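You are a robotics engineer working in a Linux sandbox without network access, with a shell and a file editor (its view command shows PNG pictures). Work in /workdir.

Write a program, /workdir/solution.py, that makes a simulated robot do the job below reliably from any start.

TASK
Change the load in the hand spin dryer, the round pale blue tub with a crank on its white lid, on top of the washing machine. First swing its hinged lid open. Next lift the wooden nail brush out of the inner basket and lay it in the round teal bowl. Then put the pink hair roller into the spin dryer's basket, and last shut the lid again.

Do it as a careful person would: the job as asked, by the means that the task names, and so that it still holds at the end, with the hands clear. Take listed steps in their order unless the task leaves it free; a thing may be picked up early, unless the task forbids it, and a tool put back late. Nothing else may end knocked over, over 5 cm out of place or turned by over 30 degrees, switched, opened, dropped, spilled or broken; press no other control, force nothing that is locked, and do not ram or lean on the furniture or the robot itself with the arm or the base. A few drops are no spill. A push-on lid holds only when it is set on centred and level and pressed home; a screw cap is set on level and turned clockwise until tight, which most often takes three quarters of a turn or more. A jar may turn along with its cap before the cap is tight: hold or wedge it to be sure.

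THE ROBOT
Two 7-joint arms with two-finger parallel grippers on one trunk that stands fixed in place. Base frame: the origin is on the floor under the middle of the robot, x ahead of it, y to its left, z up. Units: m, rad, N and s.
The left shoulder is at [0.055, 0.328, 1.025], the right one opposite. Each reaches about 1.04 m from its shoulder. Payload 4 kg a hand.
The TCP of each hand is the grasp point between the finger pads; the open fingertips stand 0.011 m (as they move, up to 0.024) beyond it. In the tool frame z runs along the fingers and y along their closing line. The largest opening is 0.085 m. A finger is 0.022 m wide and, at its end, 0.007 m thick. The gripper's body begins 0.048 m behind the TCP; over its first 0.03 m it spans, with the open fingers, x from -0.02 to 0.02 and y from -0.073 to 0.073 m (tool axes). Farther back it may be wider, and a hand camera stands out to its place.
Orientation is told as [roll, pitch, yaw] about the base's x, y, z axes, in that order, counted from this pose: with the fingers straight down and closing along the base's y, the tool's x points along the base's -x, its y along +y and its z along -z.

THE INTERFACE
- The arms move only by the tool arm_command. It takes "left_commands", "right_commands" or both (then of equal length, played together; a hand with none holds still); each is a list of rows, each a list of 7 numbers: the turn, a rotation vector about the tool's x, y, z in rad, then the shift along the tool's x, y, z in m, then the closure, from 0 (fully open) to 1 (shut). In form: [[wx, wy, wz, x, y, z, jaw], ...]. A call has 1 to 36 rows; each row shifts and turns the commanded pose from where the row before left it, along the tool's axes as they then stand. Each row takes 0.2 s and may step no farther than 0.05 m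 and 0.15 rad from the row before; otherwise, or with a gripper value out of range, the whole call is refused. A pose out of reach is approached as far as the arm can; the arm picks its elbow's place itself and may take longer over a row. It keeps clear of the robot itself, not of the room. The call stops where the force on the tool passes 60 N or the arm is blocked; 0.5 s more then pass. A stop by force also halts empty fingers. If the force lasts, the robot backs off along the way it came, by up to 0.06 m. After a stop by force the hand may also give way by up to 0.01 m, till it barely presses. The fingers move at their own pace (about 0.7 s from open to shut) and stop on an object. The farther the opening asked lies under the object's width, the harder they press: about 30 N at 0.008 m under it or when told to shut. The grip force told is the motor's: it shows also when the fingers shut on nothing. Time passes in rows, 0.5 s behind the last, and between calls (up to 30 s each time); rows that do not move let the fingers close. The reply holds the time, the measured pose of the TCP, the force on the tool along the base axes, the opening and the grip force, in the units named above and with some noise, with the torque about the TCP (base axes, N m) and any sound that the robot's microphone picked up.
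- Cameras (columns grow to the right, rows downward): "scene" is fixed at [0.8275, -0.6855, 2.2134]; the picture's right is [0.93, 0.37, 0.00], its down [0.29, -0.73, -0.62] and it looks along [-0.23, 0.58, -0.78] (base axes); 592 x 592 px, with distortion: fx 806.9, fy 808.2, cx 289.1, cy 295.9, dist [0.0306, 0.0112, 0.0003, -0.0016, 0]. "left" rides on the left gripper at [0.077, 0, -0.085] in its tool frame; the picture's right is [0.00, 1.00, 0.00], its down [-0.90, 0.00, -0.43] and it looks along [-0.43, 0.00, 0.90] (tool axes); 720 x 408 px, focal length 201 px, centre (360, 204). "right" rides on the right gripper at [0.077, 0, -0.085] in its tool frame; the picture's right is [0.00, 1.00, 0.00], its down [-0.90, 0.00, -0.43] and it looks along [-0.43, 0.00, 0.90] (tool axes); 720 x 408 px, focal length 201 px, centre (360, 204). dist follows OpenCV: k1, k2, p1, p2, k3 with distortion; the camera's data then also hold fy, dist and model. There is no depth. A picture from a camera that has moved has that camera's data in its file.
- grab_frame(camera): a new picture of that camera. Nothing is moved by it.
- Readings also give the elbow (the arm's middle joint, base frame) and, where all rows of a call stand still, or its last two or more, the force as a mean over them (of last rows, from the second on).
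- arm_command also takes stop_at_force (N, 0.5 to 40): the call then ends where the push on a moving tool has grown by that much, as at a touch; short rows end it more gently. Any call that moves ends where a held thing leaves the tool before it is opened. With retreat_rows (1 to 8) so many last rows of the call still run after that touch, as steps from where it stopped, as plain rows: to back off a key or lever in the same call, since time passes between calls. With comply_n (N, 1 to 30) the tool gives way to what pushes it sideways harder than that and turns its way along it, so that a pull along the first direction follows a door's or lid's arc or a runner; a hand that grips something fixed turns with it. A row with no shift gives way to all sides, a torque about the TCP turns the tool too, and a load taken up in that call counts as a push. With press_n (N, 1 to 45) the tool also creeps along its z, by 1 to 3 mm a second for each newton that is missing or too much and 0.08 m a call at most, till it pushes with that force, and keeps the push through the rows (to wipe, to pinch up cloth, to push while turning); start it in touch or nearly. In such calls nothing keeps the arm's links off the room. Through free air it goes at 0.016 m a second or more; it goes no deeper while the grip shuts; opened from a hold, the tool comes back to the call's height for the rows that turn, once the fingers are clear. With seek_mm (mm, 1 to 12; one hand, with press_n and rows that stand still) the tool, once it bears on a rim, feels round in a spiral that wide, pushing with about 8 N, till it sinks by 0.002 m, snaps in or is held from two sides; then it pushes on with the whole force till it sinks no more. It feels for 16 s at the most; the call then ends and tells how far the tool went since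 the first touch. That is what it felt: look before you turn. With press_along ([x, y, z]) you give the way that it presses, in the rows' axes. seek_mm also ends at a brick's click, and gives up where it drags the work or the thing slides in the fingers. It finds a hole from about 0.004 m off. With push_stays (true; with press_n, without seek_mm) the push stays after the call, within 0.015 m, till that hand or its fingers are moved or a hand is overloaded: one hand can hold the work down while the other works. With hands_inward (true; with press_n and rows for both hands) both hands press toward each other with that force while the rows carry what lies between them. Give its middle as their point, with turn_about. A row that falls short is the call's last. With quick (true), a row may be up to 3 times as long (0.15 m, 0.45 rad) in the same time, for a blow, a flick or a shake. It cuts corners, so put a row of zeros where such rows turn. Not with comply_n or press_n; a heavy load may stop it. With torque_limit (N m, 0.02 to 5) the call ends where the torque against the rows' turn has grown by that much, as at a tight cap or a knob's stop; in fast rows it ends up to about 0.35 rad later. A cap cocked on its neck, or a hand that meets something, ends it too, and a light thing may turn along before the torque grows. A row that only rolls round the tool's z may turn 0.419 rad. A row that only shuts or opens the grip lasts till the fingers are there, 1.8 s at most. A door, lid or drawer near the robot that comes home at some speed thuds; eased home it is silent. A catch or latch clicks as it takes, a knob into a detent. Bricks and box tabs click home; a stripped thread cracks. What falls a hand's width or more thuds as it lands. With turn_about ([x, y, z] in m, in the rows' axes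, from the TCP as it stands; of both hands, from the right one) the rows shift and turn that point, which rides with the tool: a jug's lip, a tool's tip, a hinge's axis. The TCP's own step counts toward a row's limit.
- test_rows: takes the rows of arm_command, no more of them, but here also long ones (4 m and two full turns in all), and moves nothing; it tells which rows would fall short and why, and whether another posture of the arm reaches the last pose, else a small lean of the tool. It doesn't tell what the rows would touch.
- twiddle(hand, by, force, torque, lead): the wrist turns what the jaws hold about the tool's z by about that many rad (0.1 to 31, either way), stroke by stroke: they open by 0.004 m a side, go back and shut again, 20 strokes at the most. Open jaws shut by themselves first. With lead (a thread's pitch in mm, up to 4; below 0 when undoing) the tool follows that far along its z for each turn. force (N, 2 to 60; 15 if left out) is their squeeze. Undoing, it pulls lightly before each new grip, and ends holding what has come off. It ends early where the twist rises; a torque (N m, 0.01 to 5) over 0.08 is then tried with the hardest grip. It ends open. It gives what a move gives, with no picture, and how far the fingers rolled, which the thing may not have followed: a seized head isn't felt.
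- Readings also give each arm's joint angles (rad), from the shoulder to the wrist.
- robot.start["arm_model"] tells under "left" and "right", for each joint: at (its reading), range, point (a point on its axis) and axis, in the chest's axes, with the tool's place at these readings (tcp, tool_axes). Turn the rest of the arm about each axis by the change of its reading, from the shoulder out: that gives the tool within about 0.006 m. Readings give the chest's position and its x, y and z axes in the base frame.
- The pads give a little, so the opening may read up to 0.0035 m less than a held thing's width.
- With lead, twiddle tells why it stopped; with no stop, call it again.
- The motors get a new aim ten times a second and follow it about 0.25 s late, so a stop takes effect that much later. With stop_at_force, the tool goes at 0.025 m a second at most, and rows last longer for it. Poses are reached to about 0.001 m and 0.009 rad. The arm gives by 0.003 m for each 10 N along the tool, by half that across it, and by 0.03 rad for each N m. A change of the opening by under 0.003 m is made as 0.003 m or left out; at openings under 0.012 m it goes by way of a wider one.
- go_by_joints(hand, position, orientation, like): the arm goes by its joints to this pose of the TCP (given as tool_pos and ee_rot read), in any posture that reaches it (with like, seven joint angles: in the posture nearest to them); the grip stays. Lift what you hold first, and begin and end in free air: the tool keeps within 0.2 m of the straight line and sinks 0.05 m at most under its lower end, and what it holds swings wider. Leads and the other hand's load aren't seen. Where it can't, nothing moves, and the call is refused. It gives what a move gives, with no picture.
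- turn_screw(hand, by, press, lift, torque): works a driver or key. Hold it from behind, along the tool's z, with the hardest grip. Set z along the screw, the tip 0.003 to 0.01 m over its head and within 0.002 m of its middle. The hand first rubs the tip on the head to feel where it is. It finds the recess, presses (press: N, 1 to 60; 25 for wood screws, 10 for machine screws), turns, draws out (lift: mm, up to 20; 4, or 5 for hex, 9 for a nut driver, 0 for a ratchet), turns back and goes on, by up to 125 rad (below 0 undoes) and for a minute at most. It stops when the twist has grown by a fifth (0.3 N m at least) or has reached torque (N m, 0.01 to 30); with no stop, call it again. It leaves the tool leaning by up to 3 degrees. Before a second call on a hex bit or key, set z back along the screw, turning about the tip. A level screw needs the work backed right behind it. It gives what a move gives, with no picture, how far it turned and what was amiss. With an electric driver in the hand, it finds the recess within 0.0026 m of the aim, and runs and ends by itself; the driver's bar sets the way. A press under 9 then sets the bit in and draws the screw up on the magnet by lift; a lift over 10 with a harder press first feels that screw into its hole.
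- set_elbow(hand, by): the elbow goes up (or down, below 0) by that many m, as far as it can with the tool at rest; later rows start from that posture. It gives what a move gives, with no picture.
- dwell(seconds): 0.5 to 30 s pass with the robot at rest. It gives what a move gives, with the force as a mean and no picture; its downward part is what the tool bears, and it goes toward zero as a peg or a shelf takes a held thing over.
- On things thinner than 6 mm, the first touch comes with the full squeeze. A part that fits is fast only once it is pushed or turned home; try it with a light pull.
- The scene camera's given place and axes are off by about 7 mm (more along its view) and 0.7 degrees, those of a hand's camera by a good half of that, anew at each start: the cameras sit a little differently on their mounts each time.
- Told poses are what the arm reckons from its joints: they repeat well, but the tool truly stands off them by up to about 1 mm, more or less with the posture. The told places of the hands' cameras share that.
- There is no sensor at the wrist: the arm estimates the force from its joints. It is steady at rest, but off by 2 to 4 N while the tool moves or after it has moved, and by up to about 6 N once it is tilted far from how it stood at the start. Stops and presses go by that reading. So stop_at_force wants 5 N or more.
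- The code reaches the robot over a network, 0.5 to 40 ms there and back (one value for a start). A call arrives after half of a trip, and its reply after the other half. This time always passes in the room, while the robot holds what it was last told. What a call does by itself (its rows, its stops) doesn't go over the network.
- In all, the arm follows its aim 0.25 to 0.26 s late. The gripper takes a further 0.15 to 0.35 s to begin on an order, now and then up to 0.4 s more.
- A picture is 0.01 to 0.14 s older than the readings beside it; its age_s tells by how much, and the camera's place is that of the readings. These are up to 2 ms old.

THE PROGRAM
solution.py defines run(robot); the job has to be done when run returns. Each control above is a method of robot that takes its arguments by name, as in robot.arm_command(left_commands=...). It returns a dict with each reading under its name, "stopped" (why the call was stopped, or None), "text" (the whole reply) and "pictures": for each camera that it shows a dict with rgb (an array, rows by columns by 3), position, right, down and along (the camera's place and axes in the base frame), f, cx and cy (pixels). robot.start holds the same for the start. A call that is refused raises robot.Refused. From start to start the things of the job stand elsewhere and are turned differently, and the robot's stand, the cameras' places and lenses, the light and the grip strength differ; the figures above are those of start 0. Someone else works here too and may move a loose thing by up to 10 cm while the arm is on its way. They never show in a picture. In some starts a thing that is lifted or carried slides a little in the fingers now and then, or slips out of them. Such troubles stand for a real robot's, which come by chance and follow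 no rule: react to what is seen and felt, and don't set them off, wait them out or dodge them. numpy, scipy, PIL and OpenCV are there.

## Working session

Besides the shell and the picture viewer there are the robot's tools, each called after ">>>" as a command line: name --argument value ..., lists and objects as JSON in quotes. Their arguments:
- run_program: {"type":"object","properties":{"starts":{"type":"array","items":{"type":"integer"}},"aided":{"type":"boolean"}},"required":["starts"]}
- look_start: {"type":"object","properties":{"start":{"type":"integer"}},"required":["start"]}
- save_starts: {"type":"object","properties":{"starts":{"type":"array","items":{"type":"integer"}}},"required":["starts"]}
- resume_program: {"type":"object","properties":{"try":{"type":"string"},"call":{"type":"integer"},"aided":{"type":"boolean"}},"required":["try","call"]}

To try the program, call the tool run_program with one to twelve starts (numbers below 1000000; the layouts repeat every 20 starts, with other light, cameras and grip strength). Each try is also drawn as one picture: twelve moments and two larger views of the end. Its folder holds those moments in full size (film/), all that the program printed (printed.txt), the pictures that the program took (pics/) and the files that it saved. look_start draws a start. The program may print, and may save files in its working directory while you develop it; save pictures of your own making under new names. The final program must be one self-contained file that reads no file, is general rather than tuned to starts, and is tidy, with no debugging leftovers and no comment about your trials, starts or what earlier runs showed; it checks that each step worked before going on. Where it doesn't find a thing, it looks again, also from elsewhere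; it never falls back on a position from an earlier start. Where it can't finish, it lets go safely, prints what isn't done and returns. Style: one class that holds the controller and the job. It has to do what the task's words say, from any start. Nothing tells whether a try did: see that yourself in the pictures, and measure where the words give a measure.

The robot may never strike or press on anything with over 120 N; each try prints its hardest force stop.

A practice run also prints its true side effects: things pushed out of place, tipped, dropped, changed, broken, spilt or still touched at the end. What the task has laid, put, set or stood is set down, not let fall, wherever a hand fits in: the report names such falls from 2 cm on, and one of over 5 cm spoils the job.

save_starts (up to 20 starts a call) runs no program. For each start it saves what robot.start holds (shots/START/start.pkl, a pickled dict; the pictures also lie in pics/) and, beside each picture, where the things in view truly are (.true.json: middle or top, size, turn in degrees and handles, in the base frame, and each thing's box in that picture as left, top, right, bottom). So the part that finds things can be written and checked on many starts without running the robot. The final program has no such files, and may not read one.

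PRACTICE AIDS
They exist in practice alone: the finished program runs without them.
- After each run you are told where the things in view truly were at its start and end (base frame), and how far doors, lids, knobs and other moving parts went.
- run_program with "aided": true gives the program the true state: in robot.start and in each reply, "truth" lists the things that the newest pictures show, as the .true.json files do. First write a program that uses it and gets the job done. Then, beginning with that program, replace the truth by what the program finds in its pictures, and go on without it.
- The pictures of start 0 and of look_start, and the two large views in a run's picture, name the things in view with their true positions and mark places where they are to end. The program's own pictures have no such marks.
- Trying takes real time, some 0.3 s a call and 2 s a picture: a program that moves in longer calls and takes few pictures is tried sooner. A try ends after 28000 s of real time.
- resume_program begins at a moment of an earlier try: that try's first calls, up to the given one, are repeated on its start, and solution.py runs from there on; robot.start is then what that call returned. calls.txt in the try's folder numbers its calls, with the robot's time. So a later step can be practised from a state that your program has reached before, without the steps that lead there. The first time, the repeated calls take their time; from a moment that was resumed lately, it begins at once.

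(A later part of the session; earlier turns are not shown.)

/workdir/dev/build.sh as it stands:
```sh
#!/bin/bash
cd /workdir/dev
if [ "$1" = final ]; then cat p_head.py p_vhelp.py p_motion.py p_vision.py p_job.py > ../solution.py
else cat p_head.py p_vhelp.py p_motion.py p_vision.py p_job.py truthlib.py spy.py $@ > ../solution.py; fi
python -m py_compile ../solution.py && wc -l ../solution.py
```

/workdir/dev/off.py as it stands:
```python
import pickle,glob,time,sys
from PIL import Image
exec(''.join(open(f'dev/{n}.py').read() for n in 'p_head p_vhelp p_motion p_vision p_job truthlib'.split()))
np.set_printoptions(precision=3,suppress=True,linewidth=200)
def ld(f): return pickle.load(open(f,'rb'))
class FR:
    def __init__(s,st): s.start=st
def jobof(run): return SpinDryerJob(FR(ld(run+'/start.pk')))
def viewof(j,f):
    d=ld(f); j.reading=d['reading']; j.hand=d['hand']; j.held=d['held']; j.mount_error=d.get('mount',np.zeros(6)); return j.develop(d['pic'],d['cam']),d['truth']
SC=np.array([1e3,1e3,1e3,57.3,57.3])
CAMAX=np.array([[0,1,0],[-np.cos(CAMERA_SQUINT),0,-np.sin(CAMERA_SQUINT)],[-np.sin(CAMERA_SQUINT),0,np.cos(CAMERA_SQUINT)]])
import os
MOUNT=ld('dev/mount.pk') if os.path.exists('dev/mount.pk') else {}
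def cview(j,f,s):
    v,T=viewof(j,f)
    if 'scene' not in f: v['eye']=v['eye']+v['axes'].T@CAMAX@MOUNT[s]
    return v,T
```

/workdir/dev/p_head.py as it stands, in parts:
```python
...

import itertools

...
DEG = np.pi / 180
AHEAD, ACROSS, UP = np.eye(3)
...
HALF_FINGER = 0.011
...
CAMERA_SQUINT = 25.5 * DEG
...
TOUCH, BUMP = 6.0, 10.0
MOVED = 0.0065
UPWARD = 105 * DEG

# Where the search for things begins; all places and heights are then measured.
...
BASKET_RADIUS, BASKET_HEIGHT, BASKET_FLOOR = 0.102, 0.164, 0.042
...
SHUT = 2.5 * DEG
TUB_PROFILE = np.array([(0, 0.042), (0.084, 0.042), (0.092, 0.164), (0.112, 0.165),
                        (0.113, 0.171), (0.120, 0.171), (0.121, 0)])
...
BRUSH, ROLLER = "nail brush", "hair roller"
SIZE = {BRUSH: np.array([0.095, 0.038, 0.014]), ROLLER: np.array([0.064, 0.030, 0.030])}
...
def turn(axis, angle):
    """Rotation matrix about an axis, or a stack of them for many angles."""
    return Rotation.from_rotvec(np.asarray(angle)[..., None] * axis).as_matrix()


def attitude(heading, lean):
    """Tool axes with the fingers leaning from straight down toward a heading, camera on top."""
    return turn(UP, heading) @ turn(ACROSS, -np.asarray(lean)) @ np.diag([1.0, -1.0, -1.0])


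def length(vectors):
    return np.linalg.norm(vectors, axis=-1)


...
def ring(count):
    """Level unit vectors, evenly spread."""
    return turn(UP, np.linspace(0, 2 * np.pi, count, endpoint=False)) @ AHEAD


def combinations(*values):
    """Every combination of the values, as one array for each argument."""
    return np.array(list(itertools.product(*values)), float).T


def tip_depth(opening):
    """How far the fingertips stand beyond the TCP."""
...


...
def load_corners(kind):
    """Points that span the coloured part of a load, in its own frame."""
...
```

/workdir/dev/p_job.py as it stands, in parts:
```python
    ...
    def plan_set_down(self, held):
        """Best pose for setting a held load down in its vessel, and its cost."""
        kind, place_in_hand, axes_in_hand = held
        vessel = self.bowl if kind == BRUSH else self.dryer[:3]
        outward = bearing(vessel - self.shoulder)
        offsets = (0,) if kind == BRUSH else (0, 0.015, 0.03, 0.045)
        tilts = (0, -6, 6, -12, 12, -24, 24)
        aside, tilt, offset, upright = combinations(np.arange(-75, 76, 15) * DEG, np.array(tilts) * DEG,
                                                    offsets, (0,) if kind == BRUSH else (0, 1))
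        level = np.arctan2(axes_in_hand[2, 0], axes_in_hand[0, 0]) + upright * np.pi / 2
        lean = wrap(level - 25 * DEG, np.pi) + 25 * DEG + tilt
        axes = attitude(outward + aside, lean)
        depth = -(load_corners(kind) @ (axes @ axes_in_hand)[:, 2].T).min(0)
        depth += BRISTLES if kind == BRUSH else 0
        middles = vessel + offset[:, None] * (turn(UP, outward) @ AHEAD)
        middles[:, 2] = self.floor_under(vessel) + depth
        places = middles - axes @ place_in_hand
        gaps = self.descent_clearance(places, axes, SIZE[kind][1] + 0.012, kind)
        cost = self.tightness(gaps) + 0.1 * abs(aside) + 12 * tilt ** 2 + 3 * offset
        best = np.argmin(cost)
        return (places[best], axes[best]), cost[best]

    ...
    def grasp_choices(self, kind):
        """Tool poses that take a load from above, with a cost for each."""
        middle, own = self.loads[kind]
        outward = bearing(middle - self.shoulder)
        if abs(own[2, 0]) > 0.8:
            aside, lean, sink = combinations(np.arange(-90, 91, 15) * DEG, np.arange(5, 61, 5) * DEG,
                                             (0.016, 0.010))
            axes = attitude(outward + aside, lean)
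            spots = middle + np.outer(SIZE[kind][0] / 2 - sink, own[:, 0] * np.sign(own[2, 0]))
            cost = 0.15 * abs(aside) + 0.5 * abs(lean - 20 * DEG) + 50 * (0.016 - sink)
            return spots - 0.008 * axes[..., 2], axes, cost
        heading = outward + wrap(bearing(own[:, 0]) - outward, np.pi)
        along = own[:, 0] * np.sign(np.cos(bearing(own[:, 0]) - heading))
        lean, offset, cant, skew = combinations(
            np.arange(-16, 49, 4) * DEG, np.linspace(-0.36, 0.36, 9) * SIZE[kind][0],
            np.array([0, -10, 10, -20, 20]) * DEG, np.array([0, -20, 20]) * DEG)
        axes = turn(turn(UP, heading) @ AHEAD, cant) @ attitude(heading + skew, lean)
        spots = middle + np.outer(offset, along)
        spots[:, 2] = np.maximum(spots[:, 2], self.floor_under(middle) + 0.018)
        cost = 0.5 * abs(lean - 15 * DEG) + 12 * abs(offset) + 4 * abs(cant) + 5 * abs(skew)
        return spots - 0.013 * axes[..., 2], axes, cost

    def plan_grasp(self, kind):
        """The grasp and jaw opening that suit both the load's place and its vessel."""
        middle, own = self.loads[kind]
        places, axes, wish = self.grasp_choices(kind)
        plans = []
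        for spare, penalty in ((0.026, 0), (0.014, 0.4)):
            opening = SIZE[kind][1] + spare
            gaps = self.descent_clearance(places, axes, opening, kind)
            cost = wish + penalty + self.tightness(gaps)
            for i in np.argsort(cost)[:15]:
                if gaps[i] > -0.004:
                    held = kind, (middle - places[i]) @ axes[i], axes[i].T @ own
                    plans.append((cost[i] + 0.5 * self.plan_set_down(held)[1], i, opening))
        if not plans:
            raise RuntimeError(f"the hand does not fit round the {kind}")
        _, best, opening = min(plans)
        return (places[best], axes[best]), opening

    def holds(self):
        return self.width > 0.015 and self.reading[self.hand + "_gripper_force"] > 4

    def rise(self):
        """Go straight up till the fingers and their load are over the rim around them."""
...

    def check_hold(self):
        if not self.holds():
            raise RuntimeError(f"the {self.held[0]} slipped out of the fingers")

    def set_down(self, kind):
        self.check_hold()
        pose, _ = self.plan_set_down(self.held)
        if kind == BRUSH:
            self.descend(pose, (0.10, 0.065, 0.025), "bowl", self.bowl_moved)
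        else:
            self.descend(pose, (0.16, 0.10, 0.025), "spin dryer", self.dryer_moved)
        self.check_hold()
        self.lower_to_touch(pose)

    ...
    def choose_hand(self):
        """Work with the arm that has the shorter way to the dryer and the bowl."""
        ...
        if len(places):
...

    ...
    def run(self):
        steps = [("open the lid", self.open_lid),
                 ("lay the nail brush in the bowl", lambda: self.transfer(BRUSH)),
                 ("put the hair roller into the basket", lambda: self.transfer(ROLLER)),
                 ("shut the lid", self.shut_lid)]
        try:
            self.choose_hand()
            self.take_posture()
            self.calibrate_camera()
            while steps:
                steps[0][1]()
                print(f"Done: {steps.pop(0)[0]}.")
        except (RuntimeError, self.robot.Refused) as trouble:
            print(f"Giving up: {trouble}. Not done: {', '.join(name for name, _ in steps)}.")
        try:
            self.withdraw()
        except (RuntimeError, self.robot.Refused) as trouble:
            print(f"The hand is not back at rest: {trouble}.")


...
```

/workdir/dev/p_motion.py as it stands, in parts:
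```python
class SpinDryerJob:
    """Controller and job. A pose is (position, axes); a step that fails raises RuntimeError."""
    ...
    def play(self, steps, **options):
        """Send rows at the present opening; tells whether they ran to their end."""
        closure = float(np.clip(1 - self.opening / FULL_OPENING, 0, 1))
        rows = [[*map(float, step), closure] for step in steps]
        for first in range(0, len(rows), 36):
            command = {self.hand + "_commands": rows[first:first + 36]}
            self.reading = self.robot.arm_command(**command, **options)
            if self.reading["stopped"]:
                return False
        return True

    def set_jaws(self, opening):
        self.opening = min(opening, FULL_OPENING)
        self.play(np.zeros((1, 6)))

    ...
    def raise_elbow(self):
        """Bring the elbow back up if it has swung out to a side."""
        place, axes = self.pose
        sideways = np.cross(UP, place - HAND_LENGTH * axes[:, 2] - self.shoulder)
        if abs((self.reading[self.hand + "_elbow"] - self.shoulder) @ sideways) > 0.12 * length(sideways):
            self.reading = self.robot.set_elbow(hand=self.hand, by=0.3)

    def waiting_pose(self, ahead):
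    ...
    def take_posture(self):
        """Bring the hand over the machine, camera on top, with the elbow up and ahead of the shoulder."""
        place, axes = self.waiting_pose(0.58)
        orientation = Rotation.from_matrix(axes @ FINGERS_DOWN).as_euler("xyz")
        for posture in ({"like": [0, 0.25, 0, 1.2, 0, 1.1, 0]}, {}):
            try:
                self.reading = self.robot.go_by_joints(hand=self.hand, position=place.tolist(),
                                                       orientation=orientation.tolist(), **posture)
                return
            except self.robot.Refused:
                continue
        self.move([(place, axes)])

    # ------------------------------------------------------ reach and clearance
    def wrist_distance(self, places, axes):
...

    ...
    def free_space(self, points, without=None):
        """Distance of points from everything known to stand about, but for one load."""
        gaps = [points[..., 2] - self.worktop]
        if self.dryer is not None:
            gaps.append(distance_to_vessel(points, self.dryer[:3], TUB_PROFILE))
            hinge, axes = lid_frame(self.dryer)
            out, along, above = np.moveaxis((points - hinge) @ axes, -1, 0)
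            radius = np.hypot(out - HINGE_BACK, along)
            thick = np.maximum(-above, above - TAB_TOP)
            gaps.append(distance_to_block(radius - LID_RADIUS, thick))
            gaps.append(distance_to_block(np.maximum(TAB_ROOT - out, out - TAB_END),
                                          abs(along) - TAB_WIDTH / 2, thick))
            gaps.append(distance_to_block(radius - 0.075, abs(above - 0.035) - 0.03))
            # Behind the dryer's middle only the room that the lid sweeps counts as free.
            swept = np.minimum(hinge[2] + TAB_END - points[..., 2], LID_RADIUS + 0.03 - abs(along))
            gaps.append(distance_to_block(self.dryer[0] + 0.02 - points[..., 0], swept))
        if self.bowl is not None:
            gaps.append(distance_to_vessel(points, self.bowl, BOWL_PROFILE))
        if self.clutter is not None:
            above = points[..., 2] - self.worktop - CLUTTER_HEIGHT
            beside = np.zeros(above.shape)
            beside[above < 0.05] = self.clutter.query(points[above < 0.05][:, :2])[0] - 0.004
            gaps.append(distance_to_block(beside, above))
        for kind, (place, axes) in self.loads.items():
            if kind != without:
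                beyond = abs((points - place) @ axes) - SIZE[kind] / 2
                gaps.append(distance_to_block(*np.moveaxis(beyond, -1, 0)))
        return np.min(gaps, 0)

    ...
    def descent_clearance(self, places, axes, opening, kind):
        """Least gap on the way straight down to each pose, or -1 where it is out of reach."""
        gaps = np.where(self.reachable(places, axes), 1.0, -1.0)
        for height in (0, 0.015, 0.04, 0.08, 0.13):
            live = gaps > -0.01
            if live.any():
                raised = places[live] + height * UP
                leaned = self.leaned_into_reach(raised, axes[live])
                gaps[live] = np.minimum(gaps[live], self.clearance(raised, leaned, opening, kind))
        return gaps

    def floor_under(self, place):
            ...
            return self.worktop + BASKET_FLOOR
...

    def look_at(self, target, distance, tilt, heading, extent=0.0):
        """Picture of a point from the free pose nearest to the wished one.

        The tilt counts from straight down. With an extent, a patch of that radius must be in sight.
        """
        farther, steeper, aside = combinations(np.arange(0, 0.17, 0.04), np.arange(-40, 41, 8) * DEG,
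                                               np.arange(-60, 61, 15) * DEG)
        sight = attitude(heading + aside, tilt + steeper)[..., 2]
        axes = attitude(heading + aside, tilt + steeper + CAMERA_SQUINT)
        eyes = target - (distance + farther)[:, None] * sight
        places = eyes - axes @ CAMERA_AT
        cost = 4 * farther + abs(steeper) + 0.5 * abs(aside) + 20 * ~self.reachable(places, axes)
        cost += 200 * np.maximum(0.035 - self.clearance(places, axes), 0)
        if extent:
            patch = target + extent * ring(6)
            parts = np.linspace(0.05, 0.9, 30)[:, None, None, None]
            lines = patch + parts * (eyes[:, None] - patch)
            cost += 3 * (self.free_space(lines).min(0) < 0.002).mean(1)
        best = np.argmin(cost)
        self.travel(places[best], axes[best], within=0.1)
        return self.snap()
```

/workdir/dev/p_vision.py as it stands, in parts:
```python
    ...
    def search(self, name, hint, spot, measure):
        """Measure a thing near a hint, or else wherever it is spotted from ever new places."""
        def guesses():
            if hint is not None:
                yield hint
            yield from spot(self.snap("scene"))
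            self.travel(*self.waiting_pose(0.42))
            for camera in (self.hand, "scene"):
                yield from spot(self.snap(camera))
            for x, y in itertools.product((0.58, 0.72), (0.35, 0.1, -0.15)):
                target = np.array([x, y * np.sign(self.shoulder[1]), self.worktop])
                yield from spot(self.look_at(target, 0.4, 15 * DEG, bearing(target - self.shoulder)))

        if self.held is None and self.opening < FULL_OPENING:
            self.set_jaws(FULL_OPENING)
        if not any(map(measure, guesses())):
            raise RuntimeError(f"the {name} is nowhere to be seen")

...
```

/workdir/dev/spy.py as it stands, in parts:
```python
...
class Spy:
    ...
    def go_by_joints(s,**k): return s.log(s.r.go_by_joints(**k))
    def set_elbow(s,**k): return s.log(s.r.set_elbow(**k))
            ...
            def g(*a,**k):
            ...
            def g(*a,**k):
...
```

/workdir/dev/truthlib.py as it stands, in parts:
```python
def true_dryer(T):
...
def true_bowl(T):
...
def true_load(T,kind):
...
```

```bash
cd /workdir; grep -E '^#' runs/012_start27/log.txt | sed -E 's/ F\[.*\|q/ q/; s/\| D.*//; s/  */ /g; s/open_lid|find_dryer|look_at|descend/./g' | cut -c1-150
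```

```text
#1 8.3 take_posture p[0.646 0.229 1.225] lean35 q[ 0.1 0.3 -0.1 1.2 0. 1.1 -0. ] e[0.17 0.32 1.43]
#3 9.8 calibrate_camera n5 p[0.668 0.228 1.224] lean46 q[ 0.4 0.3 0.1 1.3 0.5 1. -0.8] e[0.16 0.29 1.43]
#5 12.2 calibrate_camera n9 p[0.671 0.228 1.225] lean46 q[-0.3 0.3 -0.4 1.3 -0.3 0.9 0.7] e[0.17 0.37 1.43]
#7 15.1 ./././travel n7 p[0.67 0.292 1.167] lean41 q[ 0. 0.2 -0.1 1.4 0.1 0.8 -0.2] e[0.16 0.33 1.43]
#9 18.6 ./././travel n8 p[0.544 0.336 1.058] lean76 q[-1.5 1.2 -1.7 2.3 -0.6 -0.3 1.7] e[0.08 0.72 1.19]
#11 21.3 ./set_jaws n1 p[0.544 0.337 1.058] lean75 q[-1.5 1.2 -1.7 2.3 -0.6 -0.3 1.7] e[0.08 0.72 1.19]
#12 26.3 ./travel/raise_elbow p[0.544 0.337 1.058] lean75 q[-1.3 0.5 -0.9 2.3 1.2 -0.7 -0.3] e[0.11 0.54 1.39]
#13 35.8 ./travel n24 p[0.556 0.252 1.005] lean75 q[-1.7 -0.8 -2.1 2.2 -1.4 -0.5 0.2] e[0.09 0.02 1.31]
#15 38.7 . n10 p[0.59 0.271 1.006] lean75 q[-1.8 -0.8 -2.1 2.2 -1.3 -0.5 0.2] e[0.13 0.02 1.3 ]
#16 45.8 . n33 p[0.784 0.296 1.251] lean104 q[-2.5 -0.6 -2.3 1.8 -0.1 -0.9 -0.4] e[0.25 0.16 1.36]
#17 49.2 . n7 p[0.85 0.3 1.256] lean105 q[-2.6 -0.8 -2.3 1.6 -0.1 -0.8 -0.5] e[0.3 0.17 1.33]
#18 50.9 . n6 p[0.715 0.292 1.22 ] lean105 q[-2.4 -0.6 -2.2 2.1 -0.1 -1.2 -0.4] e[0.23 0.16 1.37]
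#19 52.6 ././set_jaws n1 p[0.715 0.291 1.22 ] lean105 q[-2.4 -0.6 -2.2 2.1 -0.1 -1.2 -0.4] e[0.23 0.15 1.36]
#20 54.1 ./././travel/raise_elbow p[0.715 0.291 1.22 ] lean105 q[-2.7 -0.5 -2.6 2.1 -0.2 -1.2 -0.2] e[0.24 0.22 1.39]
#21 55.1 ./././travel n2 p[0.677 0.29 1.206] lean95 q[-2.5 -0.4 -2.5 2.2 -0.1 -1. -0.2] e[0.17 0.23 1.42]
#23 57.1 ./././travel n7 p[0.632 0.287 1.112] lean61 q[-2.3 -0.2 -2.3 2. -0.2 -0.1 0.1] e[0.1 0.26 1.44]
#25 61.2 find_bowl/./travel n13 p[ 0.544 -0.001 1.04 ] lean25 q[-2.2 -0.4 -2.5 1.5 -0.4 0.9 0.4] e[0.15 0.17 1.4 ]
#28 65.5 find_load/./travel n17 p[0.709 0.296 1.06 ] lean25 q[-2.8 -0.6 -2.4 1.2 -0.6 1.1 0.4] e[0.27 0.22 1.37]
#30 67.8 find_load/./travel n7 p[0.641 0.242 1.074] lean51 q[-1.9 -0.7 -1.8 1.7 -0.3 0.5 -0.5] e[0.13 0.06 1.34]
#32 70.0 pick_up/set_jaws n1 p[0.642 0.242 1.074] lean51 q[-1.9 -0.7 -1.8 1.7 -0.3 0.5 -0.5] e[0.13 0.06 1.34]
#33 73.7 pick_up/./travel/raise_elbow p[0.642 0.242 1.074] lean51 q[-2.5 -0.4 -2.9 1.7 1. 0.7 -1.5] e[0.17 0.23 1.42]
#34 76.8 pick_up/./travel n11 p[0.747 0.294 0.996] lean12 q[-3. -0.8 -2.8 0.8 -0.3 1.3 0.1] e[0.37 0.27 1.3 ]
#36 78.8 pick_up/. n7 p[0.746 0.293 0.965] lean12 q[-2.9 -0.9 -2.6 0.9 -0.5 1.3 0.1] e[0.37 0.24 1.29]
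#38 81.1 pick_up/. n8 p[0.747 0.293 0.926] lean12 q[-2.9 -0.9 -2.5 0.9 -0.6 1.2 0.2] e[0.38 0.22 1.28]
#40 83.1 pick_up/set_jaws n1 p[0.747 0.294 0.926] lean12 q[-2.9 -0.9 -2.5 0.9 -0.6 1.2 0.2] e[0.38 0.22 1.28]
#41 86.4 pick_up/rise/shift n14 p[0.747 0.293 1.083] lean12 q[-3. -0.9 -2.5 0.4 -0.6 1.7 0. ] e[0.39 0.27 1.28]
#42 92.4 set_down/./travel n27 p[ 0.566 -0.003 0.994] lean6 q[-2.3 -0.7 -2.6 1. -0.4 1.4 0.3] e[0.24 0.12 1.34]
#45 94.5 set_down/. n7 p[ 0.565 -0.004 0.96 ] lean6 q[-2.3 -0.7 -2.6 1.1 -0.4 1.3 0.3] e[0.25 0.11 1.33]
#48 97.0 set_down/. n9 p[ 0.565 -0.003 0.918] lean6 q[-2.3 -0.8 -2.6 1.2 -0.4 1.2 0.3] e[0.25 0.1 1.32]
#51 101.9 set_down/lower_to_touch n24 p[ 0.565 -0.003 0.892] lean6 q[-2.3 -0.8 -2.6 1.2 -0.4 1.1 0.3] e[0.26 0.1 1.31]
#52 103.0 set_down/lower_to_touch/let_go/set_jaws n1 p[ 0.565 -0.003 0.892] lean6 q[-2.3 -0.8 -2.6 1.2 -0.4 1.1 0.3] e[0.26 0.1 1.31]
#53 105.0 set_down/lower_to_touch/let_go/rise/shift n7 p[ 0.566 -0.003 0.974] lean6 q[-2.3 -0.7 -2.6 1.1 -0.4 1.3 0.3] e[0.25 0.11 1.33]
#54 106.1 find_bowl/set_jaws n1 p[ 0.565 -0.003 0.973] lean6 q[-2.3 -0.7 -2.6 1.1 -0.4 1.3 0.3] e[0.24 0.11 1.34]
#55 107.4 find_bowl/./travel n4 p[0.531 0.019 1.039] lean26 q[-2.2 -0.4 -2.5 1.6 -0.4 0.8 0.4] e[0.13 0.19 1.41]
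#58 108.8 find_load/./travel n2 p[0.539 0.015 0.99 ] lean25 q[-2.2 -0.4 -2.5 1.6 -0.5 0.7 0.4] e[0.15 0.17 1.4 ]
#60 114.1 find_load/./travel n7 p[0.48 0.007 0.961] lean51 q[-1.5 -1.7 -0.9 2.1 -1.7 1.4 0.4] e[ 0.02 -0.08 0.97]
#63 115.2 find_load/./travel/raise_elbow p[0.48 0.007 0.96 ] lean51 q[-1.5 -1.7 -0.9 2.1 -1.7 1.4 0.4] e[ 0.02 -0.08 0.97]
#64 117.2 find_load/./travel n7 p[ 0.505 -0.051 0.969] lean41 q[-1.7 -1.4 -1.1 1.9 -1.9 1.7 1.1] e[ 0.11 -0.08 1.08]
#66 120.6 find_load/./travel/raise_elbow p[ 0.505 -0.051 0.97 ] lean41 q[-1.8 -0.6 -2.1 1.9 -1.5 0.6 1.3] e[0.09 0.1 1.38]
#67 125.2 find_load/./travel n6 p[ 0.485 -0.096 0.96 ] lean51 q[-1.5 -1.7 -0.8 1.9 -1.8 1.5 0.3] e[ 0.02 -0.08 0.95]
#69 128.5 pick_up/set_jaws n1 p[ 0.486 -0.096 0.96 ] lean51 q[-1.5 -1.7 -0.8 1.9 -1.8 1.5 0.3] e[ 0.02 -0.08 0.95]
#70 129.3 pick_up/./travel/raise_elbow p[ 0.486 -0.096 0.96 ] lean51 q[-1.5 -1.7 -0.8 1.9 -1.8 1.5 0.3] e[ 0.02 -0.08 0.95]
#71 132.7 pick_up/./travel n14 p[ 0.554 -0.102 0.974] lean20 q[-2.1 -1.2 -1.5 1. -1.6 1.8 1.5] e[ 0.24 -0.01 1.19]
#73 134.6 pick_up/. n6 p[ 0.554 -0.101 0.943] lean20 q[-2.1 -1.2 -1.5 1.1 -1.6 1.8 1.5] e[ 0.24 -0.02 1.17]
#75 136.9 pick_up/. n8 p[ 0.553 -0.102 0.904] lean20 q[-2.1 -1.2 -1.5 1.2 -1.6 1.7 1.6] e[ 0.24 -0.03 1.15]
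#77 138.2 pick_up/set_jaws n1 p[ 0.553 -0.102 0.904] lean20 q[-2.1 -1.2 -1.5 1.2 -1.6 1.7 1.6] e[ 0.24 -0.03 1.15]
#78 139.9 pick_up/rise/shift n6 p[ 0.554 -0.101 0.974] lean20 q[-2.1 -1.1 -1.5 1.1 -1.6 1.8 1.5] e[ 0.24 -0.01 1.19]
#79 143.2 set_down/./travel/raise_elbow p[ 0.554 -0.101 0.974] lean20 q[-2.4 -0.7 -2.8 1.1 -0.5 1.2 1.2] e[0.27 0.13 1.33]
#80 150.0 set_down/./travel n31 p[0.75 0.293 1.106] lean20 q[-2.8 -0.8 -2.2 0.7 -0.8 1.5 0.3] e[0.35 0.22 1.31]
#82 153.3 set_down/. n12 p[0.751 0.293 1.044] lean20 q[-2.8 -0.8 -2.2 0.9 -0.8 1.4 0.4] e[0.35 0.21 1.31]
#84 157.2 set_down/. n15 p[0.752 0.292 0.972] lean20 q[-2.7 -0.9 -2.2 1. -0.8 1.2 0.4] e[0.35 0.19 1.29]
#86 162.4 set_down/lower_to_touch n26 p[0.752 0.292 0.946] lean20 q[-2.7 -0.9 -2.2 1.1 -0.8 1.1 0.5] e[0.36 0.18 1.28]
#87 163.6 set_down/lower_to_touch/let_go/set_jaws n1 p[0.752 0.292 0.946] lean20 q[-2.7 -0.9 -2.2 1.1 -0.8 1.1 0.5] e[0.36 0.18 1.28]
#88 166.5 set_down/lower_to_touch/let_go/rise/shift n12 p[0.751 0.292 1.084] lean20 q[-2.8 -0.8 -2.2 0.7 -0.8 1.5 0.3] e[0.35 0.21 1.31]
#89 167.8 find_load/set_jaws n1 p[0.751 0.292 1.084] lean20 q[-2.8 -0.8 -2.2 0.7 -0.8 1.5 0.3] e[0.35 0.22 1.31]
#90 169.2 find_load/./travel n3 p[0.734 0.292 1.029] lean18 q[-2.8 -0.8 -2.2 0.9 -0.8 1.4 0.4] e[0.34 0.2 1.31]
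#92 171.8 find_load/./travel n10 p[0.653 0.242 1.074] lean51 q[-1.9 -0.8 -1.6 1.7 -0.7 0.6 -0.2] e[0.15 0.03 1.3 ]
#94 175.9 shut_lid/././travel/raise_elbow p[0.654 0.243 1.074] lean51 q[-2.4 -0.4 -2.6 1.7 0.8 0.6 -1.4] e[0.17 0.2 1.41]
#95 179.2 shut_lid/././travel n9 p[0.687 0.291 1.208] lean96 q[-2.1 -1.2 -1.3 2.1 0.4 -1.1 -1.5] e[ 0.25 -0.01 1.18]
#97 183.2 shut_lid/././travel/raise_elbow p[0.687 0.291 1.207] lean96 q[-2.6 -0.4 -2.5 2.1 -0.1 -1. -0.2] e[0.18 0.23 1.42]
#98 185.1 shut_lid/././travel n7 p[0.634 0.288 1.115] lean60 q[-2.4 -0.2 -2.4 2. -0.1 -0.1 -0. ] e[0.1 0.27 1.44]
#100 187.2 shut_lid/set_jaws n1 p[0.634 0.288 1.115] lean60 q[-2.4 -0.2 -2.4 2. -0.1 -0.1 -0. ] e[0.1 0.27 1.44]
#101 189.6 shut_lid/travel n8 p[0.74 0.296 1.239] lean105 q[-2.6 -0.5 -2.5 2. -0.1 -1.1 -0.3] e[0.24 0.2 1.38]
#103 191.4 shut_lid n4 p[0.828 0.3 1.263] lean105 q[-2.6 -0.7 -2.4 1.7 -0.1 -0.9 -0.4] e[0.28 0.19 1.35]
#104 193.9 shut_lid n10 p[0.876 0.301 1.275] lean105 q[-2.7 -0.7 -2.4 1.5 -0.1 -0.8 -0.4] e[0.31 0.2 1.34]
#105 195.6 shut_lid/stroke_lid/set_jaws n1 p[0.876 0.3 1.275] lean105 q[-2.7 -0.7 -2.4 1.5 -0.1 -0.8 -0.4] e[0.31 0.19 1.33]
#106 198.3 shut_lid/stroke_lid n11 p[0.774 0.295 1.263] lean105 q[-2.6 -0.6 -2.4 1.8 -0.1 -1. -0.3] e[0.25 0.19 1.38]
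#107 199.5 shut_lid/stroke_lid/set_jaws n1 p[0.774 0.297 1.263] lean105 q[-2.6 -0.6 -2.4 1.8 -0. -1. -0.4] e[0.24 0.19 1.38]
#108 200.2 shut_lid n1 p[0.774 0.297 1.265] lean105 q[-2.6 -0.6 -2.4 1.8 -0. -1. -0.3] e[0.24 0.19 1.38]
#109 201.9 shut_lid/stroke_lid/set_jaws n1 p[0.774 0.295 1.264] lean105 q[-2.6 -0.6 -2.4 1.8 -0. -1. -0.3] e[0.25 0.19 1.38]
#110 204.7 shut_lid/stroke_lid n11 p[0.686 0.292 1.215] lean105 q[-2.5 -0.5 -2.4 2.2 -0.1 -1.3 -0.3] e[0.22 0.19 1.39]
#111 205.8 shut_lid/stroke_lid/set_jaws n1 p[0.685 0.293 1.214] lean105 q[-2.5 -0.5 -2.4 2.2 -0.1 -1.3 -0.3] e[0.22 0.19 1.39]
#112 206.9 shut_lid n3 p[0.618 0.289 1.195] lean105 q[-2.4 -0.5 -2.4 2.4 -0.1 -1.4 -0.3] e[0.2 0.19 1.4 ]
#113 208.0 shut_lid/./set_jaws n1 p[0.618 0.289 1.195] lean105 q[-2.4 -0.5 -2.4 2.4 -0.1 -1.4 -0.3] e[0.2 0.19 1.4 ]
#114 209.4 shut_lid/././travel n4 p[0.583 0.241 1.168] lean95 q[-1.9 -0.5 -2.3 2.3 -0.9 -1.1 0.1] e[0.11 0.14 1.4 ]
#116 211.6 shut_lid/././travel n7 p[0.634 0.291 1.114] lean61 q[-2.5 -0.1 -2.5 2. -0.2 -0.1 0.1] e[0.1 0.28 1.44]
#118 213.7 shut_lid/set_jaws n1 p[0.634 0.291 1.114] lean61 q[-2.5 -0.1 -2.5 2. -0.2 -0.1 0.1] e[0.1 0.28 1.44]
#119 215.5 shut_lid/travel n6 p[0.63 0.291 1.251] lean60 q[-1.7 -0.1 -1.7 1.7 0.1 0.4 -0.2] e[0.05 0.29 1.44]
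#121 216.8 shut_lid n1 p[0.64 0.291 1.244] lean60 q[-1.8 -0.1 -1.8 1.7 -0.1 0.4 -0. ] e[0.06 0.28 1.44]
#122 219.3 shut_lid n10 p[0.683 0.292 1.22 ] lean60 q[-2.3 -0.2 -2.1 1.6 -0.4 0.4 0.3] e[0.11 0.25 1.43]
#123 221.1 shut_lid/stroke_lid/set_jaws n1 p[0.682 0.292 1.22 ] lean60 q[-2.3 -0.2 -2.2 1.6 -0.4 0.4 0.3] e[0.11 0.25 1.43]
#124 225.2 shut_lid/stroke_lid n18 p[0.598 0.288 1.058] lean60 q[-2.5 -0.2 -2.6 2.2 -0.1 -0.3 -0. ] e[0.11 0.27 1.44]
#125 228.4 shut_lid/stroke_lid n18 p[0.596 0.288 1.039] lean60 q[-2.5 -0.2 -2.5 2.3 0. -0.4 -0.1] e[0.13 0.26 1.44]
#126 229.5 shut_lid/stroke_lid/set_jaws n1 p[0.595 0.288 1.04 ] lean60 q[-2.5 -0.2 -2.5 2.3 0. -0.3 -0.1] e[0.12 0.26 1.44]
#127 231.0 shut_lid n3 p[0.534 0.285 1.074] lean60 q[-2.1 0. -2.2 2.3 -0.7 -0.3 0.6] e[0.04 0.33 1.45]
#128 232.1 shut_lid/./set_jaws n1 p[0.535 0.286 1.075] lean60 q[-2.1 0. -2.2 2.3 -0.7 -0.3 0.6] e[0.04 0.33 1.45]
#129 236.3 shut_lid/././travel n7 p[0.666 0.292 1.162] lean41 q[-3. -0.2 -3.1 1.5 -3.1 -0.7 3. ] e[0.15 0.3 1.44]
#131 239.6 shut_lid/././travel n8 p[0.54 0.242 1.054] lean75 q[-1.5 -0.8 -1.9 2.2 -1.8 -0.4 0.6] e[0.04 0.02 1.31]
#133 242.8 withdraw/travel/raise_elbow p[0.541 0.242 1.054] lean75 q[-2. -0.5 -2.6 2.2 -1.5 -1. 0.5] e[0.13 0.14 1.4 ]
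#134 245.8 withdraw/travel n11 p[0.484 0.228 1.224] lean35 q[-1.3 0.4 -2.1 1.6 -2.5 -1.2 2.6] e[0.08 0.47 1.42]
```

```bash
cd /workdir; python - <<'EOF'
import re
def sub(f,a,b):
    s=open(f).read(); assert s.count(a)==1,(f,a,s.count(a)); open(f,'w').write(s.replace(a,b))
H,M,V,J=['dev/p_%s.py'%n for n in('head','motion','vision','job')]
sub(H,"""TUB_PROFILE = np.array([(0, 0.042), (0.084, 0.042), (0.092, 0.164), (0.112, 0.165),""",
"""TUB_PROFILE = np.array([(0, 0.032), (0.088, 0.032), (0.096, 0.164), (0.112, 0.165),""")
sub(M,"gaps = [points[..., 2] - self.worktop]","gaps = [points[..., 2] - self.worktop + 0.01]")
sub(M,'''"""Distance of points from everything known to stand about, but for one load."""''',
'''"""Distance of points from everything known to stand about, but for one load.

        Floors count as a little lower than they are, since the fingertips have to go close to them.
        """''')
sub(M,"""            if self.reading["stopped"]:
""","""            if self.held is not None and not self.holds():
                raise RuntimeError(f"the {self.held[0]} slipped out of the fingers")
            if self.reading["stopped"]:
""")
sub(M,"""    def set_jaws(self""","""    def holds(self):
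        return self.width > 0.015 and self.reading[self.hand + "_gripper_force"] > 4

    def set_jaws(self""")
sub(J,"""    def holds(self):
        return self.width > 0.015 and self.reading[self.hand + "_gripper_force"] > 4

""","")
sub(J,"""    def check_hold(self):
        if not self.holds():
            raise RuntimeError(f"the {self.held[0]} slipped out of the fingers")

""","")
s=open(J).read().replace("        self.check_hold()\n",""); open(J,'w').write(s)
sub(M,"""            self.reading = self.robot.set_elbow(hand=self.hand, by=0.3)
""","""            with contextlib.suppress(self.robot.Refused):
                self.reading = self.robot.set_elbow(hand=self.hand, by=0.3)
""")
sub(H,"import itertools","import contextlib\nimport itertools")
sub(M,"""            try:
                self.reading = self.robot.go_by_joints(hand=self.hand, position=place.tolist(),
                                                       orientation=orientation.tolist(), **posture)
                return
            except self.robot.Refused:
                continue
""","""            with contextlib.suppress(self.robot.Refused):
                self.reading = self.robot.go_by_joints(hand=self.hand, position=place.tolist(),
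                                                       orientation=orientation.tolist(), **posture)
                return
""")
sub(M,"""        farther, steeper, aside = combinations(np.arange(0, 0.17, 0.04), np.arange(-40, 41, 8) * DEG,
                                               np.arange(-60, 61, 15) * DEG)
""","""        farther, steeper, aside, dip = combinations(
            np.arange(0, 0.17, 0.04), np.arange(-40, 41, 8) * DEG, np.arange(-60, 61, 15) * DEG,
            (0, 20 * DEG) if extent else (0,))
""")
sub(M,"tilt + steeper + CAMERA_SQUINT)","tilt + steeper + CAMERA_SQUINT - dip)")
sub(M,"""            cost += 3 * (self.free_space(lines).min(0) < 0.002).mean(1)
""","""            cost += 3 * (self.free_space(lines).min(0) < 0.002).mean(1)
            # Dipping the camera spares the arm a tightly folded posture.
            cost += 0.1 * dip + 2 * np.maximum(0.55 - self.wrist_distance(places, axes), 0)
""")
sub(V,"""        if not any(map(measure, guesses())):
            raise RuntimeError(""","""        if not any(map(measure, itertools.chain(guesses(), guesses()))):
            raise LookupError(""")
sub(J,"""        except (RuntimeError, self.robot.Refused) as trouble:
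            print(f"Giving""","""        except (RuntimeError, LookupError, self.robot.Refused) as trouble:
            print(f"Giving""")
sub(J,"""            aside, lean, sink = combinations(np.arange(-90, 91, 15) * DEG, np.arange(5, 61, 5) * DEG,
                                             (0.016, 0.010))
            axes = attitude(outward + aside, lean)
            spots = middle + np.outer(SIZE[kind][0] / 2 - sink, own[:, 0] * np.sign(own[2, 0]))
            cost = 0.15 * abs(aside) + 0.5 * abs(lean - 20 * DEG) + 50 * (0.016 - sink)
            return spots - 0.008 * axes[..., 2], axes, cost
""","""            # A leaning hand takes a standing load by its waist; a steep one only gets its top.
            aside, lean = combinations(np.arange(-90, 91, 15) * DEG,
                                       np.array([5, 12, 19, 26, 33, 50, 56, 62]) * DEG)
            axes, steep = attitude(outward + aside, lean), lean < 45 * DEG
            spots = middle + np.outer(steep * (SIZE[kind][0] / 2 - 0.014), own[:, 0] * np.sign(own[2, 0]))
            cost = 0.15 * abs(aside) + 0.5 * abs(lean - 20 * DEG) + 1.2 * steep
            return spots - 0.008 * axes[..., 2], axes, cost
""")
sub(J,"""        spots = middle + np.outer(offset, along)
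        spots[:, 2] = np.maximum(spots[:, 2], self.floor_under(middle) + 0.018)
        cost = 0.5 * abs(lean - 15 * DEG) + 12 * abs(offset) + 4 * abs(cant) + 5 * abs(skew)
        return spots - 0.013 * axes[..., 2], axes, cost
""","""        places = middle + np.outer(offset, along) - 0.012 * axes[..., 2]
        fingertip = [HALF_FINGER, SIZE[kind][1] / 2 + 0.015, tip_depth(SIZE[kind][1])]
        lift = np.maximum(self.floor_under(middle) + 0.004 + abs(axes[:, 2]) @ fingertip - places[:, 2], 0)
        cost = 0.5 * abs(lean - 15 * DEG) + 25 * abs(offset) + 4 * abs(cant) + 5 * abs(skew) + 150 * lift
        return places + np.outer(lift, UP), axes, cost
""")
sub(J,"tilts = (0, -6, 6, -12, 12, -24, 24)\n","tilts = np.arange(-30, 31, 6) * DEG\n")
sub(J,"""np.array(tilts) * DEG,
                                                    offsets, (0,)""","""tilts, offsets,
                                                    (0,)""")
sub(J,"12 * tilt ** 2","8 * tilt ** 2")
EOF
cat > dev/t11.py <<'EOF'
exec(open('dev/off.py').read())
from multiprocessing import Pool
def setup(s):
    run=f'runs/008_start{s}'; st=ld(f'shots/{s}/start.pkl'); j=SpinDryerJob(FR(st))
    import json
    T={}
    for f in glob.glob(f'shots/{s}/pics/*.true.json'):
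        d=json.load(open(f)); d=d if isinstance(d,list) else [v for v in d.values() if isinstance(v,list)][0]
        for x in d: T[x['name']]=x
    j.choose_hand(); j.dryer=true_dryer(T); j.dryer[4]=94*DEG; j.bowl=true_bowl(T); return j,T
def desc(j,kind):
    try: (p,a),o=j.plan_grasp(kind)
    except RuntimeError as e: return None
    m,own=j.loads[kind]; g=j.descent_clearance(p[None],a[None],o,kind)[0]
    al=own[:,0]@a; held=(kind,(m-p)@a*[1,0,1],turn(ACROSS,-np.arctan2(al[2],al[0])))
    (p2,a2),c=j.plan_set_down(held); g2=j.descent_clearance(p2[None],a2[None],SIZE[kind][1]+0.012,kind)[0]
    return np.array([g*1e3,np.arccos(-a[2,2])/DEG,np.arcsin(a[2,1])/DEG,((p+0.012*a[:,2]-m)@own[:,0])*1e3,j.wrist_distance(p,a)*100,g2*1e3,np.arccos(-a2[2,2])/DEG,np.arcsin(abs((a2@held[2])[2,0]))/DEG])
def one(s):
    j,T=setup(s); out=[f'{s} {j.hand} {j.dryer[:2]}']; t=time.time()
    if ROLLER in T:
        j.loads[ROLLER]=true_load(T,ROLLER); out.append(f' roller {desc(j,ROLLER).round()} t{time.time()-t:.1f}')
    r=np.random.default_rng(s); G=[]
    for k in range(8):
        yaw=r.uniform(-.4,.4); d=ring(8)[k]; own=turn(UP,yaw); c=load_corners(BRUSH)@own.T
        x=max(x for x in np.arange(0,0.1,0.001) if length((c+x*d)[:,:2]).max()<0.089)
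        j.loads[BRUSH]=j.dryer[:3]+x*d+(BASKET_FLOOR+0.022)*UP,own
        v=desc(j,BRUSH); G.append('X' if v is None else '%d/%d'%(v[0],v[5]))
    out.append(' brush '+' '.join(G))
    return ''.join(out)
if __name__=='__main__':
    with Pool(4) as P: print('\n'.join(P.map(one,range(10))))
EOF
nproc; ls shots | tr '\n' ' '; time OMP_NUM_THREADS=1 python dev/t11.py
```

```text
2
0 1 2 3 4 5 6 7 8 9 0 left [0.744 0.341] roller [26. 50.  0. -3. 29. 15. 38. 78.] t2.6 brush 15/13 12/13 5/13 12/12 6/12 13/12 0/14 12/13
1 left [0.763 0.207] roller [26. 50.  0. -3. 30. 15. 38. 78.] t2.0 brush 16/13 7/14 2/15 5/14 11/11 6/12 1/14 9/10
2 right [ 0.79  -0.006] roller [26. 50.  0. -3. 36. 15. 38. 78.] t1.6 brush 12/9 9/12 5/13 8/9 0/7 0/7 -3/9 5/11
3 left [0.781 0.193] roller [18. 50.  0. -3. 36. 15. 38. 78.] t2.3 brush 9/12 11/13 0/13 7/11 10/12 6/12 -2/14 10/10
4 left [0.802 0.247] roller [26. 50.  0. -3. 35. 15. 38. 78.] t2.2 brush 9/12 11/15 4/12 13/11 10/11 9/14 0/14 10/10
5 left [0.774 0.244] roller [11. 50.  0. -3. 45. 15. 38. 78.] t2.3 brush 12/12 12/15 -2/14 10/11 11/11 10/15 0/14 7/14
6 left [0.793 0.167] roller [26. 50.  0. -3. 31. 15. 38. 78.] t2.6 brush 16/13 9/13 0/14 7/11 3/11 11/11 -2/14 11/10
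7 left [0.739 0.292] roller [16. 19.  0. 14. 62. 24. 19. nan] t2.0 brush 15/13 13/14 0/14 11/11 8/12 12/12 5/12 10/13
8 left [0.903 0.216] roller [26. 50.  0. -3. 43. 15. 38. 78.] t1.2 brush 15/8 7/8 -3/10 X X X -1/10 6/10
9 left [0.807 0.175] roller [26. 50.  0. -3. 32. 15. 38. 78.] t1.0 brush 10/12 13/12 0/12 -1/11 2/11 14/7 2/13 8/13/workdir/dev/t11.py:17: RuntimeWarning: invalid value encountered in arcsin
  return np.array([g*1e3,np.arccos(-a[2,2])/DEG,np.arcsin(a[2,1])/DEG,((p+0.012*a[:,2]-m)@own[:,0])*1e3,j.wrist_distance(p,a)*100,g2*1e3,np.arccos(-a2[2,2])/DEG,np.arcsin(abs((a2@held[2])[2,0]))/DEG])

real	0m50.296s
user	1m33.081s
sys	0m2.238s
```

```bash
cd /workdir; cat > dev/t12.py <<'EOF'
exec(open('dev/t11.py').read().split('def one')[0])
j,T=setup(8)
print(true_load(T,BRUSH) if BRUSH in T else None)
for yaw in (0,0.4,0.8,1.2,1.57):
  o=[]
  for k in (-1,2,3,4,5,6):
    d=ring(8)[k]*(k>=0); own=turn(UP,yaw); c=load_corners(BRUSH)@own.T
    x=max(x for x in np.arange(0,0.1,0.001) if length((c+x*d)[:,:2]).max()<0.089)
    j.loads[BRUSH]=j.dryer[:3]+x*d+(BASKET_FLOOR+0.022)*UP,own
    p,a,w=j.grasp_choices(BRUSH); g=j.descent_clearance(p,a,0.052,BRUSH); i=np.argmax(g)
    o.append('%d@%d'%(g[i]*1e3,np.arccos(-a[i,2,2])/DEG))
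  print(yaw,o)
EOF
python dev/t12.py; for s in 0 1 2 3 4 5 6 7 8 9; do grep -h -m1 -o "nail brush.\{0,80\}" runs/008_start$s/printed.txt runs/008_start$s/log.txt | head -1; done; grep -h "= find_load ('nail" runs/01[12]_start*/log.txt | cut -c1-150 | head -20
```

```text
None
0 ['8@34', '-9@44', '-10@27', '-12@23', '-10@27', '-3@42']
0.4 ['6@33', '-10@41', '-11@30', '-13@23', '-8@26', '6@35']
0.8 ['-1@37', '-12@41', '-15@33', '-18@27', '-11@25', '-2@32']
1.2 ['-9@29', '-17@29', '-15@28', '-18@21', '-17@26', '-13@35']
1.57 ['-11@32', '-13@32', '-17@23', '-20@53', '-17@23', '-11@32']
nail brush', 'err', array([0., 0., 0.]), array([1.  , 0.05, 0.  ]), array([1.  , 0.05, 0. 
nail brush', 'err', array([0., 0., 0.]), array([ 1.  , -0.05,  0.  ]), array([ 1.  , -0.05
nail brush has moved.
nail brush', 'err', array([0., 0., 0.]), array([1., 0., 0.]), array([1., 0., 0.]))
nail brush', 'err', array([0., 0., 0.]), array([1.  , 0.07, 0.  ]), array([1.  , 0.07, 0. 
nail brush', 'err', array([0., 0., 0.]), array([ 1.  , -0.02,  0.  ]), array([ 1.  , -0.02
nail brush', 'err', array([0., 0., 0.]), array([1.  , 0.07, 0.  ]), array([1.  , 0.07, 0. 
nail brush', 'err', array([0., 0., 0.]), array([1.  , 0.05, 0.  ]), array([1.  , 0.05, 0. 
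nail brush', 'err', array([0., 0., 0.]), array([1.  , 0.05, 0.  ]), array([1.  , 0.05, 0. 
nail brush', 'err', array([0., 0., 0.]), array([ 1.  , -0.05,  0.  ]), array([ 1.  , -0.05
  = find_load ('nail brush', 'err', array([ 1.5, -0.2,  0.7]), array([-0.99,  0.11,  0.  ]), array([ 0.99, -0.12,  0.  ]))
  = find_load ('nail brush', 'err', array([1.6, 0.2, 0.8]), array([ 1.  , -0.08, -0.  ]), array([ 0.99, -0.1 ,  0.  ]))
  = find_load ('nail brush', 'err', array([1.8, 0.7, 0.8]), array([ 1.  ,  0.03, -0.  ]), array([1.  , 0.02, 0.  ]))
  = find_load ('nail brush', 'err', array([3.3, 1.9, 1.8]), array([ 0.99,  0.14, -0.  ]), array([0.99, 0.12, 0.  ]))
  = find_load ('nail brush', 'err', array([ 3. ,  0. , -0.5]), array([ 1.  ,  0.08, -0.  ]), array([1.  , 0.05, 0.  ]))
  = find_load ('nail brush', 'err', array([ 2.5, -2.1,  0.7]), array([-0.78,  0.63,  0.  ]), array([ 0.78, -0.63,  0.  ]))
  = find_load ('nail brush', 'err', array([1.1, 0.8, 0.7]), array([-0.99,  0.11,  0.  ]), array([ 0.99, -0.12,  0.  ]))
  = find_load ('nail brush', 'err', array([ 0.1, -3.1, -7.3]), array([-0.97,  0.23,  0.  ]), array([ 0.97, -0.22,  0.  ]))
  = find_load ('nail brush', 'err', array([ 5.4, -4.1,  1.2]), array([ 0.85,  0.15, -0.5 ]), array([0.99, 0.14, 0.  ]))
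  = find_load ('nail brush', 'err', array([1.2, 0.4, 1.2]), array([-1.  , -0.05,  0.  ]), array([1.  , 0.05, 0.  ]))
  = find_load ('nail brush', 'err', array([3.7, 1.7, 1.2]), array([ 1.  ,  0.09, -0.  ]), array([1.  , 0.05, 0.  ]))
  = find_load ('nail brush', 'err', array([ 3.4, -1.2,  1.3]), array([ 0.99,  0.12, -0.  ]), array([1.  , 0.05, 0.  ]))
  = find_load ('nail brush', 'err', array([ 3.2, -1.8,  2.4]), array([-0.85,  0.53,  0.  ]), array([ 0.85, -0.53,  0.  ]))
  = find_load ('nail brush', 'err', array([1.5, 0.4, 0. ]), array([ 1.  , -0.02, -0.  ]), array([ 1.  , -0.02,  0.  ]))
  = find_load ('nail brush', 'err', array([ 2.7, -1.3,  1.2]), array([ 0.83, -0.56, -0.  ]), array([ 0.81, -0.59,  0.  ]))
  = find_load ('nail brush', 'err', array([0.8, 1.3, 1.3]), array([-1.  , -0.05,  0.  ]), array([1.  , 0.05, 0.  ]))
  = find_load ('nail brush', 'err', array([ 2.8, -0.8,  2.3]), array([ 0.84, -0.54, -0.  ]), array([ 0.84, -0.54,  0.  ]))
```

```bash
cd /workdir; cat > dev/ed.py <<'EOF'
def sub(f,a,b):
    s=open(f).read(); assert s.count(a)==1,(f,a,s.count(a)); open(f,'w').write(s.replace(a,b))
H,P,M,V,J=['/workdir/dev/p_%s.py'%n for n in('head','vhelp','motion','vision','job')]
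EOF
python - <<'EOF'
exec(open('dev/ed.py').read())
sub(J,"if gaps[i] > -0.004:","if gaps[i] > -SQUEEZE:")
sub(M,"live = gaps > -0.01","live = gaps > -SQUEEZE")
sub(H,"MOVED = 0.0065\n","MOVED = 0.0065\nSQUEEZE = 0.013\n")
sub(J,"""        plans = []
""","""        wish += 3 * np.maximum(0.5 - self.wrist_distance(places, axes), 0)
        plans = []
""")
EOF
dev/build.sh
```

```text
1204 ../solution.py
```

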